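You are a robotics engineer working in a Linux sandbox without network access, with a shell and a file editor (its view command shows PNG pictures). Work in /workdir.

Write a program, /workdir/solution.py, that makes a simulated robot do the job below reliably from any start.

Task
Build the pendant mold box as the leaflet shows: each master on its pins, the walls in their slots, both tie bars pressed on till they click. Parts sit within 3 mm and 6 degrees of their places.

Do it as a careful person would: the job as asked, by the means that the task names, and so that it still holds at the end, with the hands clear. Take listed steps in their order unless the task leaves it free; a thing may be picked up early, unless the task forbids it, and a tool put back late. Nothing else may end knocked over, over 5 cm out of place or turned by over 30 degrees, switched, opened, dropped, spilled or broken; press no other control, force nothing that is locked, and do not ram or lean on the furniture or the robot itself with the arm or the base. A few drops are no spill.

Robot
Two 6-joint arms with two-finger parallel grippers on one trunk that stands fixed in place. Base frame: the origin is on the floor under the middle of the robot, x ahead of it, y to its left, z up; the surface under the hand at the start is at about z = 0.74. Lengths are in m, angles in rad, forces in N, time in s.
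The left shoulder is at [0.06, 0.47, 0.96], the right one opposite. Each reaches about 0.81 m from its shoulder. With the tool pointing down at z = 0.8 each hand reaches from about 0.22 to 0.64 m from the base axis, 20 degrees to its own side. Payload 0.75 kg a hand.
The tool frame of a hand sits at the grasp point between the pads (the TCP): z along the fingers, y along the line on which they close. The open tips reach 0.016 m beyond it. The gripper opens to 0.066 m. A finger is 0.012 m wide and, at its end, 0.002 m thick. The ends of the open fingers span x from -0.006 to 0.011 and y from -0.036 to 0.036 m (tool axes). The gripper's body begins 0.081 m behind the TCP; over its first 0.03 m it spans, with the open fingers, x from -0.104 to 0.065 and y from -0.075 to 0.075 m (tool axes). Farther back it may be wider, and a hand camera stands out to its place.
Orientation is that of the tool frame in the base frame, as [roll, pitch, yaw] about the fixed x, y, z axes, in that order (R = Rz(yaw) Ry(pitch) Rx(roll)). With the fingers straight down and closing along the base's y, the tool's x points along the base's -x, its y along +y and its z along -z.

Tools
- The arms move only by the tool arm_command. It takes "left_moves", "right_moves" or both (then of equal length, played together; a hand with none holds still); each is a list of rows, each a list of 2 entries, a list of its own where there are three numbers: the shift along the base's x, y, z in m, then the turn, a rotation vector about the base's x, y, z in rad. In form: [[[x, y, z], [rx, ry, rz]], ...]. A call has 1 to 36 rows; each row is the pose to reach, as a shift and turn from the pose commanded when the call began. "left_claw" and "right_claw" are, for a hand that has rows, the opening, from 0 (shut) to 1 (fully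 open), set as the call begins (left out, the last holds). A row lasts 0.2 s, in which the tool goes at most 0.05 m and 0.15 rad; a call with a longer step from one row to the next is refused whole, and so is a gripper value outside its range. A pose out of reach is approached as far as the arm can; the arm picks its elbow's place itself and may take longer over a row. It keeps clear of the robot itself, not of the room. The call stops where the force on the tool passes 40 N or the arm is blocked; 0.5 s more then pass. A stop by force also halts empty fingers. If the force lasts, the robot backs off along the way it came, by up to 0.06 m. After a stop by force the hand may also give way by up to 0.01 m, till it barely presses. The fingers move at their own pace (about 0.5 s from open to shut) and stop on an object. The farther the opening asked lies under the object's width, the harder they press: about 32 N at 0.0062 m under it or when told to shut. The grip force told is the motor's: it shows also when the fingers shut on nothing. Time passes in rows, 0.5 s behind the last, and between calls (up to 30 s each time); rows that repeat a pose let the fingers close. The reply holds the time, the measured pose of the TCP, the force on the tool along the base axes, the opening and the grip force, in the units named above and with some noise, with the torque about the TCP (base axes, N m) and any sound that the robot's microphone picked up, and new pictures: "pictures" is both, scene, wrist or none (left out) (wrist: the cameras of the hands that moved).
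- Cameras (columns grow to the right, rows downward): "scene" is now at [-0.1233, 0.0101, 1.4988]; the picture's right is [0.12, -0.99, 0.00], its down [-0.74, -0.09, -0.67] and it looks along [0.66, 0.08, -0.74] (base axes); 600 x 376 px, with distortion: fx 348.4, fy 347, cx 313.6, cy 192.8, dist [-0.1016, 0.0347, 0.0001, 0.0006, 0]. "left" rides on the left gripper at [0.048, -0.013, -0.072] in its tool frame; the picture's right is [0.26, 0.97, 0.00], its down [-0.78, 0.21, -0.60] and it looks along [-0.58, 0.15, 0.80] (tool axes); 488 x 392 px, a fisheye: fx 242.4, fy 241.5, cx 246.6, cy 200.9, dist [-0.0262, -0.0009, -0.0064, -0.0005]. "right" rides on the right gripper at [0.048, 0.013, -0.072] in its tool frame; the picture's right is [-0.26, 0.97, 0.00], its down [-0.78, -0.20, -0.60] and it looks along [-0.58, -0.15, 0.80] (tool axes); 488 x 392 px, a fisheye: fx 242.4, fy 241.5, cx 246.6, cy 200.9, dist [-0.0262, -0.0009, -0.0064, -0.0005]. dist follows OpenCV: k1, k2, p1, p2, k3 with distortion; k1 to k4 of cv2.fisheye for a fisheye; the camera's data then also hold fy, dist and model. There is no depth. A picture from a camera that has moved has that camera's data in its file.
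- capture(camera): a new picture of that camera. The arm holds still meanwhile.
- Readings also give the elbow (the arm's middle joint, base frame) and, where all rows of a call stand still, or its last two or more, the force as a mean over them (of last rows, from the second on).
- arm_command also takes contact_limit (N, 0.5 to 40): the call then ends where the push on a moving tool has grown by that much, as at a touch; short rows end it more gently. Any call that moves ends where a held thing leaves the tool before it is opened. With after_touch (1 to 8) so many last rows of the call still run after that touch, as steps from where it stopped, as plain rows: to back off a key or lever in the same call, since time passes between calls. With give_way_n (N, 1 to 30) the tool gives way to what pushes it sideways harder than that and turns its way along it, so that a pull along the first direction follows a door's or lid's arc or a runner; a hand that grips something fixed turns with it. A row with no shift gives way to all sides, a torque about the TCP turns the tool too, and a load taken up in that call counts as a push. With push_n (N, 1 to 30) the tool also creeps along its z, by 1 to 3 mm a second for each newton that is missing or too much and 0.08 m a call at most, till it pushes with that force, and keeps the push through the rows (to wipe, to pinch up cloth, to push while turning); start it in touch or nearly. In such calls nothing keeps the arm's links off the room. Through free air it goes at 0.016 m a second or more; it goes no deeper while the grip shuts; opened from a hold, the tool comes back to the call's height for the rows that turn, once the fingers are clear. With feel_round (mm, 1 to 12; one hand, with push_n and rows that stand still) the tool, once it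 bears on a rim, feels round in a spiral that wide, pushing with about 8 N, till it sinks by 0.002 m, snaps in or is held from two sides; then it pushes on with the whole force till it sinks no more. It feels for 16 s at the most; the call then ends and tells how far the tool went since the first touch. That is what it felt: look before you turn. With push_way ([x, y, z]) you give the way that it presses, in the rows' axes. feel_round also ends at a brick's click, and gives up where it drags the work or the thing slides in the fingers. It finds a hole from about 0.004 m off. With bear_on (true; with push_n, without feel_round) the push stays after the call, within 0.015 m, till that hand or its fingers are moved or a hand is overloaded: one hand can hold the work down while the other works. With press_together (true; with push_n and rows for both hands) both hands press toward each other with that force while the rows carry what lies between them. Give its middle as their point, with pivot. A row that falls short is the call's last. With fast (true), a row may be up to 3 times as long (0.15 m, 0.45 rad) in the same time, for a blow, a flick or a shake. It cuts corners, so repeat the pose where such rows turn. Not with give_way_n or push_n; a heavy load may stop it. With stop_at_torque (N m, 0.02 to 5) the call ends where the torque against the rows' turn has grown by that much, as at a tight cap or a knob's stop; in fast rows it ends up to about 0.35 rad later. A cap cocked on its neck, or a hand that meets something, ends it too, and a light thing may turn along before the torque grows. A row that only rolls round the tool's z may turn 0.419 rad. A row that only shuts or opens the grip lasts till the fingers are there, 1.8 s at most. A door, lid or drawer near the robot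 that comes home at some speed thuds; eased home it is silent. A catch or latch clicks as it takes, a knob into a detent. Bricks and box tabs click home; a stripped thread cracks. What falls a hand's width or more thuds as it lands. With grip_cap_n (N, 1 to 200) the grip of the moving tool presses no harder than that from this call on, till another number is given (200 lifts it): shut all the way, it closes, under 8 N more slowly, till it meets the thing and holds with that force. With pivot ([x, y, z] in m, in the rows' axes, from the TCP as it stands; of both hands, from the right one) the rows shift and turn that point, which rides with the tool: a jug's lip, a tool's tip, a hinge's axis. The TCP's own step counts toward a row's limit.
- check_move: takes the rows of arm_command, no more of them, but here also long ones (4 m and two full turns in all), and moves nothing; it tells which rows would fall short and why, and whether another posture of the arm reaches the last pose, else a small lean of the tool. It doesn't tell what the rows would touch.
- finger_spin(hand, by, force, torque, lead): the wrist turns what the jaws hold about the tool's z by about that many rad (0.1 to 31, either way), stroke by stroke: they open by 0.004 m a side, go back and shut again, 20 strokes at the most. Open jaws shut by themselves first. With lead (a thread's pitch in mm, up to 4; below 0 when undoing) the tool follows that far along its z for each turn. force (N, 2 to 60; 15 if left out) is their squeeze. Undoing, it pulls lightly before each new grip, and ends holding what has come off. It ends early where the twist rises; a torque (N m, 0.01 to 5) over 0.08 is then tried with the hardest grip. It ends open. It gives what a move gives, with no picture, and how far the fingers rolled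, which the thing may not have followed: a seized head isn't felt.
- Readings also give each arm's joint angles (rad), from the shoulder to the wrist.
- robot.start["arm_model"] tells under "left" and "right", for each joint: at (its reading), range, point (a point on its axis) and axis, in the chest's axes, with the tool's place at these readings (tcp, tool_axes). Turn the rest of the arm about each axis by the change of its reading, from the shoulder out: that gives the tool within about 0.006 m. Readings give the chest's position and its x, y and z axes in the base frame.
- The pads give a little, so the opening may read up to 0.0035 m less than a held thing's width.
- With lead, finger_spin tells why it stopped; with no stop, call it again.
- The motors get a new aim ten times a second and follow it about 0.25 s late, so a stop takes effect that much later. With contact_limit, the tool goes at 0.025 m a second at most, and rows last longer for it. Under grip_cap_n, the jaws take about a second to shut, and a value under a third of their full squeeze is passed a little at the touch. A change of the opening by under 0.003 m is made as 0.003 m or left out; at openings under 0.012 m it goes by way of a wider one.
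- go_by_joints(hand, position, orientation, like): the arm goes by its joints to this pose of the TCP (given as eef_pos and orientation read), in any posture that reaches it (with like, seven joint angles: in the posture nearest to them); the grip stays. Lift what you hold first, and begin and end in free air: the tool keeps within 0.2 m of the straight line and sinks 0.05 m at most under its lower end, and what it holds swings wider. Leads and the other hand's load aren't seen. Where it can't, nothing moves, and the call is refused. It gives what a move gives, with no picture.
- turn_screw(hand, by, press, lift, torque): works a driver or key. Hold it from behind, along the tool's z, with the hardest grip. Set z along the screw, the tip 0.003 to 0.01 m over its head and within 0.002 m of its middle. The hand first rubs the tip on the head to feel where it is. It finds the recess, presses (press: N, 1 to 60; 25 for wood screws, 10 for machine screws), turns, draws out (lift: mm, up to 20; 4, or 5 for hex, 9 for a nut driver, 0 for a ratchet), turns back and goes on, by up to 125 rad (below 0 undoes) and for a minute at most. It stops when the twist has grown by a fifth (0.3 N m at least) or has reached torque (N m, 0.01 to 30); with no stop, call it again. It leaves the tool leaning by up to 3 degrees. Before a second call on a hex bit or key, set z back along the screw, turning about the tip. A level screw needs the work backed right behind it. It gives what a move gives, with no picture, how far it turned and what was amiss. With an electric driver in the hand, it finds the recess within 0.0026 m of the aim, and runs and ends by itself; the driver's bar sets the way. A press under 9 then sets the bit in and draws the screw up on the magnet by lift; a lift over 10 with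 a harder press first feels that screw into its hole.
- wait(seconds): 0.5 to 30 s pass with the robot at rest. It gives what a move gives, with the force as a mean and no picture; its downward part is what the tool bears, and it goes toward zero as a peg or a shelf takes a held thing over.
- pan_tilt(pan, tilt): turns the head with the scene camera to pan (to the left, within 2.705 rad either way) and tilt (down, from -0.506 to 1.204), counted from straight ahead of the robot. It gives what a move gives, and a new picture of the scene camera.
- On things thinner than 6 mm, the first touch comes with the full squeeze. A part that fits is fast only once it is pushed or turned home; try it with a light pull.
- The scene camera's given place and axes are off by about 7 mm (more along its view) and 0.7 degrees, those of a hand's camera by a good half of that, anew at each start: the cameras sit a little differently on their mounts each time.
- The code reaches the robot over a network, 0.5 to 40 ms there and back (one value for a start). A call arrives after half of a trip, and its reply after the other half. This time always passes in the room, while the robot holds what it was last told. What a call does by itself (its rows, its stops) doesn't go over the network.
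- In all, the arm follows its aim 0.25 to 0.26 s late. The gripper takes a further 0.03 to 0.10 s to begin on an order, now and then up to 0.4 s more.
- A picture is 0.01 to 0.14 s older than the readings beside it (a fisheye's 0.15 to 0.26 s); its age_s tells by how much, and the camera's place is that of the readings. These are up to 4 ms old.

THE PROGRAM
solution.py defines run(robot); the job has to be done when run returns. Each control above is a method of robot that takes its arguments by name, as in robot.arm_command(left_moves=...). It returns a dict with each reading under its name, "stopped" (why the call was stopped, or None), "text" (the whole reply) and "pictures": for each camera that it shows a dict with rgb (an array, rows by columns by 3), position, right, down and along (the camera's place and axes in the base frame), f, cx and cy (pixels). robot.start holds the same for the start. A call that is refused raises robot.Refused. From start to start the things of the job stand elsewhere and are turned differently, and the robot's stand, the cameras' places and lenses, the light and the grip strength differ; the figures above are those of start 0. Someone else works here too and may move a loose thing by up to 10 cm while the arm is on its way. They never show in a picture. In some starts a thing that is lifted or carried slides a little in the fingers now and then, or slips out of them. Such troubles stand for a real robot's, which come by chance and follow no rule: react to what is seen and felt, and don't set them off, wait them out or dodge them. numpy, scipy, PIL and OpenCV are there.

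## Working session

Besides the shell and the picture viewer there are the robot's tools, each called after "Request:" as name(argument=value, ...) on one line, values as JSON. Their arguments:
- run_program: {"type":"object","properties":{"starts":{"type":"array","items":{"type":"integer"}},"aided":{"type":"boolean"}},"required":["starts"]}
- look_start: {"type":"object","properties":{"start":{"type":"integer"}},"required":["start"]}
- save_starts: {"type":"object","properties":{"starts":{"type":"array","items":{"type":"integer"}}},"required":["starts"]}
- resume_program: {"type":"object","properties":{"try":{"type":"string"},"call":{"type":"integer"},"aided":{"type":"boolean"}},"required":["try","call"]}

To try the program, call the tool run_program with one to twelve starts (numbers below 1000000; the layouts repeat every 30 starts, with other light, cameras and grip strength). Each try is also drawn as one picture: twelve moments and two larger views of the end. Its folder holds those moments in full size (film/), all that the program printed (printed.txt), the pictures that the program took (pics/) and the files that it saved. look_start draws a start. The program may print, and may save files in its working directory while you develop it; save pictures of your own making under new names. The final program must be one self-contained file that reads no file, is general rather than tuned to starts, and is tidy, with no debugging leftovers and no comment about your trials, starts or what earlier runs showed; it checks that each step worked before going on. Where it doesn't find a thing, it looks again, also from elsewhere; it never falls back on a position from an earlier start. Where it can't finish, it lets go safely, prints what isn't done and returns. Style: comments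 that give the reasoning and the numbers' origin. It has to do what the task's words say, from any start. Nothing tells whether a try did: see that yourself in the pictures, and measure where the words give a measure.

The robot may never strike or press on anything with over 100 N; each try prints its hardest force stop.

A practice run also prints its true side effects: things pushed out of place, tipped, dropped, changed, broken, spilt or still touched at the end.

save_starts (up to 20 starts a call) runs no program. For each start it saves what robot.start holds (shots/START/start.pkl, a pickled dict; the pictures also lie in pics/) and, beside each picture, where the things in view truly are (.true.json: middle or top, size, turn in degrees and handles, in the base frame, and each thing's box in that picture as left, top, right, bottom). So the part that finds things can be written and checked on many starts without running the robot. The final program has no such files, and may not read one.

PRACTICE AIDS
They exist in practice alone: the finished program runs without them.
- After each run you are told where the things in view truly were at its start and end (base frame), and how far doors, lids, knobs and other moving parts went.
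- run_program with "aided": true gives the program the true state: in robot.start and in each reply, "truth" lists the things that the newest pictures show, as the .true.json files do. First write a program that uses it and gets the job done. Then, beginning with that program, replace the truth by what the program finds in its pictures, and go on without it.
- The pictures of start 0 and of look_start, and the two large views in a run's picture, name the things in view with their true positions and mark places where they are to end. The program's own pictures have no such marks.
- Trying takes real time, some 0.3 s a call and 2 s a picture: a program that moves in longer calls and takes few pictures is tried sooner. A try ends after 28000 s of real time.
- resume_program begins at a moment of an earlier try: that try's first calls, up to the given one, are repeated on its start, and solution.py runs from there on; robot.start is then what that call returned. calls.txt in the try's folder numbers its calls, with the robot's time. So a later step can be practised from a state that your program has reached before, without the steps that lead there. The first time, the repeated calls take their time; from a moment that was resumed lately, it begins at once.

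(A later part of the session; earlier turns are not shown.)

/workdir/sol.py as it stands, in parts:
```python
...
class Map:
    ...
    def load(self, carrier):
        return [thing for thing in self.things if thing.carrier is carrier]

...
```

```bash
cd /workdir && cat dev/t14.py dev/survey.py dev/ov.py dev/lays.py lay.py dev/t10.py; python lay.py; python -c "
import pickle
s=pickle.load(open('shots/0/start.pkl','rb'))
print(s.keys()); print(s['arm_model']['left']); print(s['text'])"
```

```text
import sys,pickle,time;sys.path.insert(0,'.');sys.path.insert(0,'dev')
from sol import *
from lays import layout
import json,glob
Arm.calibrate=lambda *a:None
class R: pass
def world(s):
    r=R();r.start=pickle.load(open(f'shots/{s}/start.pkl','rb'));m=Map(r);L=layout(s);used=[]
    for t in m.loose():
        key={'base':'box base'}.get(t.model.name,t.model.name)
        c=[l for l in L if l['name'].endswith(key) and l not in used]
        if not c:
            if t is not m.leaflet: print('no truth',key);continue
            far=max(apply(flat(*l['centre'][:2],0,0),[[0.11 if 'base' in l['name'] else .06,0,0]])[0,0] for l in L if -.23<l['centre'][1]<.23)
            m.put(t,flat(far+.015,0,TABLE,-np.pi/2),1,1);continue
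        l=c[0];used.append(l);yaw=[v for k,v in l.items() if 'turn' in k or 'yaw' in k][0]*DEG+(np.pi/2 if t.model is BAR else 0)
        m.put(t,flat(*l['centre'][:2],0,yaw)@shift(y=-.0965 if t is m.leaflet else 0),1,1)
    return m
def sim(s):
    m=world(s);pl=Planner(m);out=[];t0=time.time();o=pl.overreach(m.pose(m.base));out.append('over %.0f'%(o*1000))
    placeof=lambda part:[p for k,p in PLACES if k is part.model][0]
    if o>0:
        for n in range(6):
            plan,poses,struck=pl.drag()
            if not struck: break
            ko=[(BASE.solids[0],T) for T in poses[::2]]+[(sd,plan.goal) for sd in BASE.solids]
            r=pl.relay(struck[0],placeof(struck[0]),plan.goal,ko);out.append('move %s %s %.1f'%(struck[0].model.name[:5],r.arm.name[0],r.merit));m.put(r.part,r.goal,1,1)
        out.append('drag %dcm %.0f° m%.1f over %.0f'%(len(poses)-1,wrap(yaw_of(plan.goal)-yaw_of(poses[0]))/DEG,plan.merit,pl.overreach(plan.goal)*1000));m.put(m.base,plan.goal,1,1)
    for model,place in PLACES:
        for n in range(4):
            parts=[t for t in m.things if t.model is model and t.carrier is not m.base]
            plan=max((pl.direct(p,place) for p in parts),key=lambda p:p.merit)
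            if plan.merit>.3 or model in WALLS: break
            r=max((pl.relay(p,place) for p in parts),key=lambda p:p.merit);out.append('%s>%.1f'%(r.arm.name[0],r.merit));m.put(r.part,r.goal,1,1)
        out.append('%s %.1f'%(model.name[:2],plan.merit));plan.part.carrier,plan.part.seat=m.base,plan.goal
    print(s,'%.0fs'%(time.time()-t0),' '.join(out),flush=True)
if __name__=='__main__':
    for s in sys.argv[1:]: sim(int(s))
import pickle
def run(robot):
    m=Map(robot);out=[]
    def shot(eye):
        d=robot.capture(camera=eye.name)['pictures'][eye.name];out.append((eye.name,d,None if eye is m.head else eye.q))
    park=lambda a,s:a.move(hand_pose(.30,s*.44,1.04,0),within=1)
    park(m.left,1);park(m.right,-1)
    robot.pan_tilt(pan=0,tilt=.87);shot(m.head)
    for a,s in ((m.left,1),(m.right,-1)):
        for X,Y,Z,hd,p in ((.29,.17,.98,0,0),(.46,.19,.98,0,-10)):
            T=hand_pose(X,s*Y,Z,s*hd*DEG,p*DEG);e=[]
            for k in range(3): a.move(T,within=1);e.append(a.miss(T)*1000)
            print(a.name,np.round(e,1),(a.sag*1000).round(1),(a.band*1000).round(1));shot(a)
        park(a,s)
    pickle.dump((robot.start,out),open('log.pkl','wb'))
def overlay(m,view,sc=2):
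    P=view.picture;im=cv2.resize(P.rgb[...,::-1],None,fx=sc,fy=sc,interpolation=cv2.INTER_CUBIC)
    things=[t for t in m.loose() if t.known]+([view.eye.held] if view.eye.held else [])
    for t in things:
        e,s=m.shape(t);T=inv(view.eye.camera())@m.pose(t);e=visible_edges(P,T,e,s,m.screens(view.eye,t))
        for u in P.project(apply(T,e.point)): cv2.circle(im,tuple(int(v) for v in np.round((u*sc+(sc-1)/2)*8)),5,(0,255,0) if t in view.seen else (0,0,255),-1,cv2.LINE_AA,3)
    return im
_loc=locate;LAST=[None]
def locate_dbg(*a):
    f=_loc(*a);LAST[0]=(a[1],a[2],f);return f
_obs=Map.observe
def observe_dbg(self,view,thing,*a):
    LAST[0]=None;r=_obs(self,view,thing,*a)
    if LAST[0] is not None:
        T,C,f=LAST[0];d=to_vector(inv(T)@f.T);u=np.r_[[MM]*3,[DEG]*3]
        if VERBOSE or not r: print('   obs',view.eye.name[0],thing.model.name[:5],r,'n%d sh%.2f m%.0f'%(f.count,f.share,d@np.linalg.inv(C)@d),'d',(d/u).round(1),'sd',(np.sqrt(np.diag(C))/u).round(1))
    return r
Map.observe=observe_dbg;Map.observe.__globals__;_obs.__globals__['locate']=locate_dbg
VERBOSE=False
np.set_printoptions(linewidth=200,suppress=True)
import json,numpy as np
def layout(s):
    T={}
    for c in ['scene','left','right']:
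        for t in json.load(open(f'shots/{s}/pics/000_{c}.true.json'))['things']: T[(t['name'],tuple(t['centre']))]=t
    return list(T.values())
import json,pickle
for s in range(30):
    T={}
    for c in ['scene','left','right']:
        for t in json.load(open(f'shots/{s}/pics/000_{c}.true.json'))['things']:
            T[(t['name'],tuple(t['centre']))]=t
    d=pickle.load(open(f'shots/{s}/start.pkl','rb'))
    print('==',s,len(T),d['head pan, tilt'],d['left_eef_pos'],d['right_eef_pos'])
    print('  '+' | '.join(f"{t['name'].replace(' master','').replace(' mold wall','W')} {t['centre'][0]:.3f},{t['centre'][1]:.3f} {t['yaw']:.0f}" + (f" sz{t['size']}" if s<0 else '') for t in T.values()))
import sys,pickle,time;sys.path.insert(0,'.');sys.path.insert(0,'dev')
from sol import *
from mont import mont
from lays import layout
exec(open('dev/ov.py').read())
class R:
    def capture(self,camera): return {'pictures':{camera:self.d}}
def report(m,s):
    L=layout(s%30);out=[]
    for t in m.loose():
        key={'leaflet':'leaflet','base':'box base','rack':'rack'}.get(t.model.name,t.model.name)
        c=[l for l in L if l['name'].endswith(key)]
        if not t.known: out.append(t.model.name[:5]+' MISSING');continue
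        T=m.pose(t)@shift(y=.0965 if t is m.leaflet else 0)
        if not c: out.append('%s(%.3f %.3f %.0f)'%(t.model.name[:5],T[0,3],T[1,3],yaw_of(T)/DEG));continue
        l=min(c,key=lambda l:norm(T[:2,3]-l['centre'][:2]));n=len(t.model.turns)
        yaw=[v for k,v in l.items() if 'turn' in k or 'yaw' in k][0]
        out.append('%s %.0f %.0f %.0f°'%(t.model.name[:5],*((T[:2,3]-l['centre'][:2])*1000),wrap((yaw_of(T)-yaw*DEG-(np.pi/2 if t.model is BAR else 0))*n)/n/DEG))
    return ' | '.join(out)
if __name__=='__main__':
  for run in sys.argv[1:]:
    start,shots=pickle.load(open(f'runs/{run}/log.pkl','rb'));r=R();r.start=start;m=Map(r);ims=[];t0=time.time()
    for a,s in ((m.left,1),(m.right,-1)): a.q=inverse(a.name,hand_pose(.30,s*.44,1.04,0))
    for name,d,q in shots:
        eye={'scene':m.head,'left':m.left,'right':m.right}[name];r.d=d
        if q is not None: q0=eye.q;eye.q=q;eye.travel=1
        v=m.look(eye,.45 if q is not None else 0);ims.append(overlay(m,v))
        if q is not None: eye.q=q0
    print(run,'%.0fs'%(time.time()-t0),report(m,int(run.split('start')[1])))
    mont(ims,f'v/s_{run}.png',3,.6)
== 0 12 [0.12, 0.838] [0.3152, 0.1602, 1.0366] [0.3226, -0.1423, 0.9927]
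  mold box base 0.521,0.095 18 | heart 0.318,-0.134 96 | flower 0.368,-0.248 166 | teardrop 0.463,-0.062 -5 | disc 0.391,-0.110 73 | longW 0.351,0.287 -92 | shortW 0.401,0.286 -92 | longW 0.451,0.284 -92 | shortW 0.501,0.283 -92 | tie bar 0.298,0.062 -47 | tie bar 0.566,-0.168 97 | wall rack 0.426,0.285 -92
== 1 12 [-0.021, 0.829] [0.3884, 0.2865, 0.9924] [0.2844, -0.0487, 1.0551]
  mold box base 0.552,0.088 -106 | heart 0.300,0.129 84 | flower 0.340,-0.270 -161 | teardrop 0.399,0.024 175 | disc 0.407,0.105 13 | longW 0.474,0.303 -77 | shortW 0.523,0.314 -77 | longW 0.572,0.325 -77 | shortW 0.621,0.336 -77 | tie bar 0.417,-0.158 34 | tie bar 0.581,-0.090 84 | wall rack 0.547,0.319 -77
== 2 12 [0.188, 0.766] [0.3608, 0.2104, 0.9804] [0.279, -0.0764, 1.0487]
  mold box base 0.560,0.074 124 | heart 0.316,-0.055 -86 | flower 0.292,-0.256 -107 | teardrop 0.343,0.142 -54 | disc 0.582,-0.093 144 | longW 0.462,0.291 -73 | shortW 0.510,0.305 -73 | longW 0.558,0.320 -73 | shortW 0.606,0.334 -73 | tie bar 0.468,-0.168 -8 | tie bar 0.640,-0.209 6 | wall rack 0.534,0.312 -73
== 3 12 [0.098, 0.768] [0.2863, 0.0442, 1.0366] [0.3996, -0.2221, 1.0108]
  mold box base 0.480,-0.036 -151 | heart 0.307,0.026 -141 | flower 0.376,-0.283 31 | teardrop 0.249,-0.182 89 | disc 0.309,-0.283 122 | longW 0.374,0.201 -114 | shortW 0.420,0.181 -114 | longW 0.465,0.160 -114 | shortW 0.511,0.140 -114 | tie bar 0.622,-0.289 133 | tie bar 0.455,-0.261 -21 | wall rack 0.442,0.170 -114
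== 4 12 [0.11, 0.698] [0.3169, 0.1576, 1.0353] [0.2798, -0.0705, 1.0483]
  mold box base 0.571,0.047 15 | heart 0.415,-0.137 175 | flower 0.319,-0.010 -92 | teardrop 0.393,-0.054 -19 | disc 0.538,-0.198 89 | longW 0.336,0.239 -73 | shortW 0.384,0.254 -73 | longW 0.431,0.269 -73 | shortW 0.479,0.284 -73 | tie bar 0.362,0.074 -88 | tie bar 0.644,-0.182 -157 | wall rack 0.407,0.261 -73
== 5 12 [-0.166, 0.984] [0.3196, 0.1514, 1.0378] [0.3365, -0.1037, 1.0211]
  mold box base 0.468,-0.007 -69 | heart 0.277,0.046 -103 | flower 0.289,-0.036 64 | teardrop 0.220,-0.297 -135 | disc 0.221,-0.026 131 | longW 0.230,0.219 -103 | shortW 0.279,0.208 -103 | longW 0.328,0.197 -103 | shortW 0.377,0.186 -103 | tie bar 0.329,-0.239 40 | tie bar 0.501,-0.242 -54 | wall rack 0.303,0.202 -103
== 6 12 [-0.03, 1.004] [0.3781, 0.2642, 1.0241] [0.3269, -0.1337, 1.0395]
  mold box base 0.484,0.067 73 | heart 0.499,-0.242 143 | flower 0.521,-0.127 58 | teardrop 0.277,-0.283 -8 | disc 0.319,-0.210 -113 | longW 0.262,0.266 -76 | shortW 0.311,0.278 -76 | longW 0.359,0.290 -76 | shortW 0.408,0.302 -76 | tie bar 0.269,0.068 94 | tie bar 0.325,-0.081 -177 | wall rack 0.335,0.284 -76
== 7 12 [0.288, 1.012] [0.3977, 0.3347, 0.9809] [0.3476, -0.0486, 0.9816]
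  mold box base 0.606,0.156 -81 | heart 0.459,0.171 122 | flower 0.325,-0.075 -169 | teardrop 0.342,0.065 -173 | disc 0.406,0.073 87 | longW 0.336,0.389 -94 | shortW 0.386,0.386 -94 | longW 0.436,0.383 -94 | shortW 0.486,0.380 -94 | tie bar 0.479,-0.114 -161 | tie bar 0.603,-0.063 -133 | wall rack 0.411,0.385 -94
== 8 12 [-0.072, 0.817] [0.2698, 0.1048, 1.0585] [0.3633, -0.2056, 1.0137]
  mold box base 0.544,0.034 -78 | heart 0.391,-0.067 -124 | flower 0.274,-0.259 45 | teardrop 0.273,-0.052 3 | disc 0.601,-0.108 -179 | longW 0.272,0.286 -108 | shortW 0.319,0.271 -108 | longW 0.367,0.255 -108 | shortW 0.414,0.240 -108 | tie bar 0.389,0.043 -27 | tie bar 0.467,-0.239 66 | wall rack 0.343,0.263 -108
== 9 13 [0.054, 0.932] [0.4387, 0.3329, 0.9874] [0.2758, -0.0852, 1.0476]
  mold box base 0.387,0.086 -166 | heart 0.267,-0.055 -94 | flower 0.346,-0.054 142 | teardrop 0.443,-0.093 140 | disc 0.341,-0.122 -146 | longW 0.330,0.283 -62 | shortW 0.374,0.306 -62 | longW 0.418,0.329 -62 | shortW 0.463,0.353 -62 | tie bar 0.403,-0.202 5 | tie bar 0.515,-0.146 170 | wall rack 0.396,0.318 -62 | pendant mold box leaflet 0.690,-0.004 -90
== 10 12 [-0.101, 0.859] [0.3115, 0.1676, 1.0753] [0.3154, -0.1601, 1.0438]
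  mold box base 0.469,-0.059 33 | heart 0.196,-0.318 -75 | flower 0.292,0.050 164 | teardrop 0.239,-0.121 -145 | disc 0.230,0.009 162 | longW 0.244,0.202 -108 | shortW 0.291,0.186 -108 | longW 0.339,0.171 -108 | shortW 0.386,0.155 -108 | tie bar 0.344,-0.267 -118 | tie bar 0.504,-0.253 -41 | wall rack 0.315,0.178 -108
== 11 13 [-0.321, 1.011] [0.3854, 0.1607, 0.9766] [0.3179, -0.1544, 1.0233]
  mold box base 0.410,0.018 92 | heart 0.275,-0.194 -176 | flower 0.269,-0.068 177 | teardrop 0.532,-0.191 58 | disc 0.534,-0.079 124 | longW 0.284,0.181 -68 | shortW 0.330,0.200 -68 | longW 0.376,0.218 -68 | shortW 0.423,0.237 -68 | tie bar 0.329,-0.310 -88 | tie bar 0.443,-0.172 -4 | wall rack 0.353,0.209 -68 | pendant mold box leaflet 0.729,0.001 -88
== 12 13 [0.414, 0.799] [0.2612, 0.1261, 1.0701] [0.3399, -0.0913, 1.0045]
  mold box base 0.423,0.103 -111 | heart 0.422,-0.236 -112 | flower 0.503,-0.201 -35 | teardrop 0.344,-0.102 96 | disc 0.421,-0.156 -102 | longW 0.302,0.336 -98 | shortW 0.351,0.329 -98 | longW 0.401,0.322 -98 | shortW 0.450,0.315 -98 | tie bar 0.572,-0.130 -76 | tie bar 0.461,-0.061 89 | wall rack 0.376,0.325 -98 | pendant mold box leaflet 0.679,0.161 -94
== 13 12 [0.068, 0.897] [0.3147, 0.1625, 1.061] [0.3325, -0.1167, 0.9796]
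  mold box base 0.528,0.101 67 | heart 0.294,0.016 103 | flower 0.583,-0.146 141 | teardrop 0.306,-0.089 23 | disc 0.366,0.025 103 | longW 0.303,0.322 -96 | shortW 0.353,0.317 -96 | longW 0.403,0.312 -96 | shortW 0.452,0.306 -96 | tie bar 0.578,-0.074 101 | tie bar 0.374,-0.208 104 | wall rack 0.378,0.314 -96
== 14 12 [0.035, 1.044] [0.3723, 0.3143, 1.0829] [0.3489, -0.0389, 0.9543]
  mold box base 0.515,0.111 105 | heart 0.354,0.229 -93 | flower 0.256,0.186 -164 | teardrop 0.345,0.075 -15 | disc 0.249,0.057 -162 | longW 0.267,0.310 -68 | shortW 0.314,0.329 -68 | longW 0.360,0.348 -68 | shortW 0.406,0.367 -68 | tie bar 0.399,-0.117 -1 | tie bar 0.569,-0.100 179 | wall rack 0.337,0.339 -68
== 15 12 [0.07, 0.81] [0.3108, 0.1692, 1.0482] [0.3315, -0.1203, 0.9915]
  mold box base 0.511,0.092 -67 | heart 0.256,-0.024 -147 | flower 0.378,-0.239 122 | teardrop 0.291,-0.086 8 | disc 0.354,-0.009 79 | longW 0.353,0.307 -81 | shortW 0.402,0.314 -81 | longW 0.452,0.322 -81 | shortW 0.501,0.330 -81 | tie bar 0.408,-0.123 -5 | tie bar 0.518,-0.143 -119 | wall rack 0.427,0.318 -81
== 16 13 [-0.021, 1.066] [0.4081, 0.2619, 1.011] [0.3456, -0.0656, 1.0155]
  mold box base 0.347,0.072 179 | heart 0.197,0.178 90 | flower 0.383,-0.166 161 | teardrop 0.232,-0.053 -110 | disc 0.246,-0.167 56 | longW 0.309,0.238 -87 | shortW 0.359,0.241 -87 | longW 0.409,0.243 -87 | shortW 0.459,0.246 -87 | tie bar 0.493,-0.195 -149 | tie bar 0.506,0.090 -150 | wall rack 0.384,0.242 -87 | pendant mold box leaflet 0.710,0.041 -85
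== 17 12 [-0.073, 0.878] [0.3288, 0.1298, 0.9902] [0.3278, -0.13, 1.0326]
  mold box base 0.507,0.021 -143 | heart 0.368,-0.234 -94 | flower 0.569,-0.143 -85 | teardrop 0.640,-0.172 -44 | disc 0.310,-0.217 149 | longW 0.305,0.204 -74 | shortW 0.353,0.218 -74 | longW 0.401,0.231 -74 | shortW 0.449,0.245 -74 | tie bar 0.266,0.050 148 | tie bar 0.595,-0.276 93 | wall rack 0.377,0.224 -74
== 18 12 [0.093, 0.843] [0.2815, 0.0662, 1.077] [0.4464, -0.2966, 1.0172]
  mold box base 0.469,-0.032 90 | heart 0.356,-0.312 -70 | flower 0.458,-0.275 -159 | teardrop 0.271,-0.164 54 | disc 0.311,-0.098 77 | longW 0.289,0.174 -103 | shortW 0.337,0.163 -103 | longW 0.386,0.151 -103 | shortW 0.434,0.139 -103 | tie bar 0.483,-0.205 101 | tie bar 0.221,-0.281 143 | wall rack 0.362,0.157 -103
== 19 12 [0.129, 0.956] [0.3454, 0.0702, 0.9877] [0.3689, -0.246, 1.0251]
  mold box base 0.482,-0.061 130 | heart 0.313,-0.110 0 | flower 0.262,-0.312 -154 | teardrop 0.483,-0.330 -17 | disc 0.262,-0.017 -6 | longW 0.276,0.156 -85 | shortW 0.326,0.160 -85 | longW 0.376,0.164 -85 | shortW 0.426,0.168 -85 | tie bar 0.337,-0.338 -174 | tie bar 0.587,-0.332 8 | wall rack 0.351,0.162 -85
== 20 12 [0.314, 1.007] [0.4013, 0.2, 0.9898] [0.3345, -0.1107, 0.9939]
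  mold box base 0.517,0.037 142 | heart 0.293,-0.215 -10 | flower 0.310,0.031 -179 | teardrop 0.289,-0.278 -9 | disc 0.356,0.086 -98 | longW 0.284,0.279 -112 | shortW 0.331,0.260 -112 | longW 0.377,0.242 -112 | shortW 0.423,0.223 -112 | tie bar 0.397,-0.187 4 | tie bar 0.538,-0.238 -17 | wall rack 0.354,0.251 -112
== 21 13 [0.195, 1.026] [0.3576, 0.2165, 0.9908] [0.3429, -0.0787, 0.9832]
  mold box base 0.424,0.131 175 | heart 0.336,-0.078 133 | flower 0.246,-0.108 27 | teardrop 0.271,0.084 -5 | disc 0.504,-0.158 130 | longW 0.382,0.332 -86 | shortW 0.431,0.336 -86 | longW 0.481,0.339 -86 | shortW 0.531,0.343 -86 | tie bar 0.431,-0.196 -16 | tie bar 0.316,-0.226 -77 | wall rack 0.456,0.337 -86 | pendant mold box leaflet 0.753,0.125 -101
== 22 13 [0.391, 0.84] [0.4444, 0.2821, 1.0062] [0.3485, -0.0445, 0.9881]
  mold box base 0.486,0.124 -38 | heart 0.316,-0.027 159 | flower 0.260,-0.190 131 | teardrop 0.329,0.113 -162 | disc 0.248,0.069 31 | longW 0.254,0.327 -82 | shortW 0.303,0.334 -82 | longW 0.353,0.341 -82 | shortW 0.402,0.347 -82 | tie bar 0.416,-0.084 -14 | tie bar 0.510,-0.094 18 | wall rack 0.328,0.337 -82 | pendant mold box leaflet 0.800,0.161 -78
== 23 12 [0.08, 0.97] [0.3638, 0.205, 0.9901] [0.3461, -0.0649, 1.0216]
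  mold box base 0.524,0.100 -176 | heart 0.282,0.175 145 | flower 0.270,-0.023 123 | teardrop 0.361,0.127 -123 | disc 0.333,-0.094 -180 | longW 0.401,0.316 -115 | shortW 0.446,0.295 -115 | longW 0.492,0.275 -115 | shortW 0.537,0.254 -115 | tie bar 0.458,-0.119 -179 | tie bar 0.586,-0.047 -72 | wall rack 0.469,0.285 -115
== 24 12 [-0.049, 1.08] [0.3962, 0.28, 0.983] [0.3472, -0.0535, 1.0086]
  mold box base 0.528,0.153 8 | heart 0.370,0.126 -37 | flower 0.366,-0.010 -44 | teardrop 0.376,-0.187 176 | disc 0.556,0.021 126 | longW 0.321,0.311 -63 | shortW 0.365,0.334 -63 | longW 0.410,0.357 -63 | shortW 0.454,0.379 -63 | tie bar 0.404,-0.098 -67 | tie bar 0.594,-0.126 -166 | wall rack 0.387,0.345 -63
== 25 12 [0.227, 1.005] [0.3299, 0.1278, 0.9878] [0.3498, -0.2283, 1.0437]
  mold box base 0.432,-0.042 91 | heart 0.253,0.117 -28 | flower 0.274,-0.090 -12 | teardrop 0.247,-0.266 -1 | disc 0.386,-0.319 -65 | longW 0.321,0.215 -102 | shortW 0.370,0.204 -102 | longW 0.419,0.194 -102 | shortW 0.468,0.184 -102 | tie bar 0.559,-0.244 -139 | tie bar 0.355,-0.240 86 | wall rack 0.395,0.199 -102
== 26 12 [0.471, 1.058] [0.2608, 0.1272, 1.075] [0.3303, -0.124, 0.9967]
  mold box base 0.483,0.075 -89 | heart 0.515,-0.106 25 | flower 0.294,-0.037 -129 | teardrop 0.338,0.056 12 | disc 0.294,-0.217 -65 | longW 0.299,0.335 -122 | shortW 0.341,0.308 -122 | longW 0.383,0.282 -122 | shortW 0.425,0.255 -122 | tie bar 0.299,-0.123 113 | tie bar 0.444,-0.118 -2 | wall rack 0.362,0.295 -122
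== 27 13 [-0.127, 1.011] [0.349, 0.2307, 1.0579] [0.3375, -0.1033, 1.0272]
  mold box base 0.427,0.053 165 | heart 0.319,-0.095 58 | flower 0.498,-0.164 81 | teardrop 0.233,-0.265 40 | disc 0.226,-0.149 -107 | longW 0.243,0.238 -69 | shortW 0.290,0.257 -69 | longW 0.336,0.275 -69 | shortW 0.383,0.293 -69 | tie bar 0.376,-0.158 -180 | tie bar 0.249,0.070 -15 | wall rack 0.313,0.266 -69 | pendant mold box leaflet 0.739,-0.081 -83
== 28 12 [-0.014, 0.766] [0.4254, 0.4029, 1.0706] [0.3504, 0.0076, 0.9531]
  mold box base 0.565,0.140 89 | heart 0.438,0.059 12 | flower 0.342,-0.004 -29 | teardrop 0.309,0.090 62 | disc 0.533,-0.077 40 | longW 0.311,0.384 -103 | shortW 0.359,0.373 -103 | longW 0.408,0.361 -103 | shortW 0.457,0.350 -103 | tie bar 0.478,-0.010 -93 | tie bar 0.427,0.187 -156 | wall rack 0.384,0.367 -103
== 29 12 [-0.014, 0.998] [0.345, 0.2373, 1.0448] [0.2784, -0.0746, 1.0583]
  mold box base 0.474,0.072 -171 | heart 0.505,-0.185 -168 | flower 0.326,-0.053 71 | teardrop 0.505,-0.254 2 | disc 0.421,-0.079 176 | longW 0.298,0.262 -97 | shortW 0.348,0.256 -97 | longW 0.398,0.250 -97 | shortW 0.447,0.244 -97 | tie bar 0.340,-0.272 -66 | tie bar 0.575,-0.131 -19 | wall rack 0.373,0.253 -97
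dict_keys(['stopped', 'text', 'time', 'left_eef_pos', 'left_orientation', 'left_wrist_force', 'left_wrist_torque', 'left_finger_gap', 'left_gripper_force', 'left_joint angles', 'left_elbow', 'right_eef_pos', 'right_orientation', 'right_wrist_force', 'right_wrist_torque', 'right_finger_gap', 'right_gripper_force', 'right_joint angles', 'right_elbow', 'chest position', 'chest axes', 'head pan, tilt', 'pictures', 'arm_model'])
{'at': [0.88139, 0.15795, 0.0, 1.44845, 0.0014, 1.55771, 0.8772], 'range': [[-3.05433, 3.05433], [-1.81514, 1.22173], [0.0, 0.0], [0.03491, 3.10669], [-3.05433, 3.05433], [-1.8326, 2.19911], [-3.05433, 3.05433]], 'point': [[0.06, 0.47, -0.048], [0.06, 0.47, 0.0], [0.06, 0.47, 0.0], [0.1274, 0.3882, 0.2869], [0.2546, 0.234, 0.2798], [0.3182, 0.1569, 0.2762], [0.3165, 0.1586, 0.1715]], 'axis': [[0.0, 0.0, -1.0], [0.7716, 0.6361, 0.0], [0.0, 0.0, 0.0], [0.7716, 0.6361, 0.0], [-0.6357, 0.7711, 0.0356], [0.7715, 0.6362, -0.0015], [0.0155, -0.0165, 0.9997]], 'slides': [False, False, False, False, False, False, False], 'tcp': [0.3151, 0.1602, 0.0765], 'tool_axes': [[-0.9999, 0.0031, 0.0147], [0.0034, 0.9999, 0.0164], [-0.0147, 0.0165, -0.9998]]}
time: 0.0
left_eef_pos: [0.3152, 0.1602, 1.0366]
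left_orientation: [3.126, -0.014, 3.138]
left_wrist_force: [0.0, 0.5, -0.1]
left_wrist_torque: [0.01, -0.02, 0.0]
left_finger_gap: 0.0661
left_gripper_force: 0.1
left_joint angles: [0.881, 0.159, 0.0, 1.449, 0.002, 1.559, 0.878]
left_elbow: [0.1271, 0.388, 1.2469]
right_eef_pos: [0.3226, -0.1423, 0.9927]
right_orientation: [-3.126, -0.014, -3.136]
right_wrist_force: [-0.2, 0.9, 0.7]
right_wrist_torque: [0.02, 0.02, -0.01]
right_finger_gap: 0.0661
right_gripper_force: 0.0
right_joint angles: [0.894, 0.236, 0.0, 1.489, 0.002, 1.44, 0.888]
right_elbow: [0.1399, -0.3701, 1.238]
chest position: [-0.0001, -0.0001, 0.9601]
chest axes: [[1.0, 0.0, 0.0], [0.0, 1.0, 0.0], [0.0, 0.0, 1.0]]
head pan, tilt: [0.12, 0.838]
```

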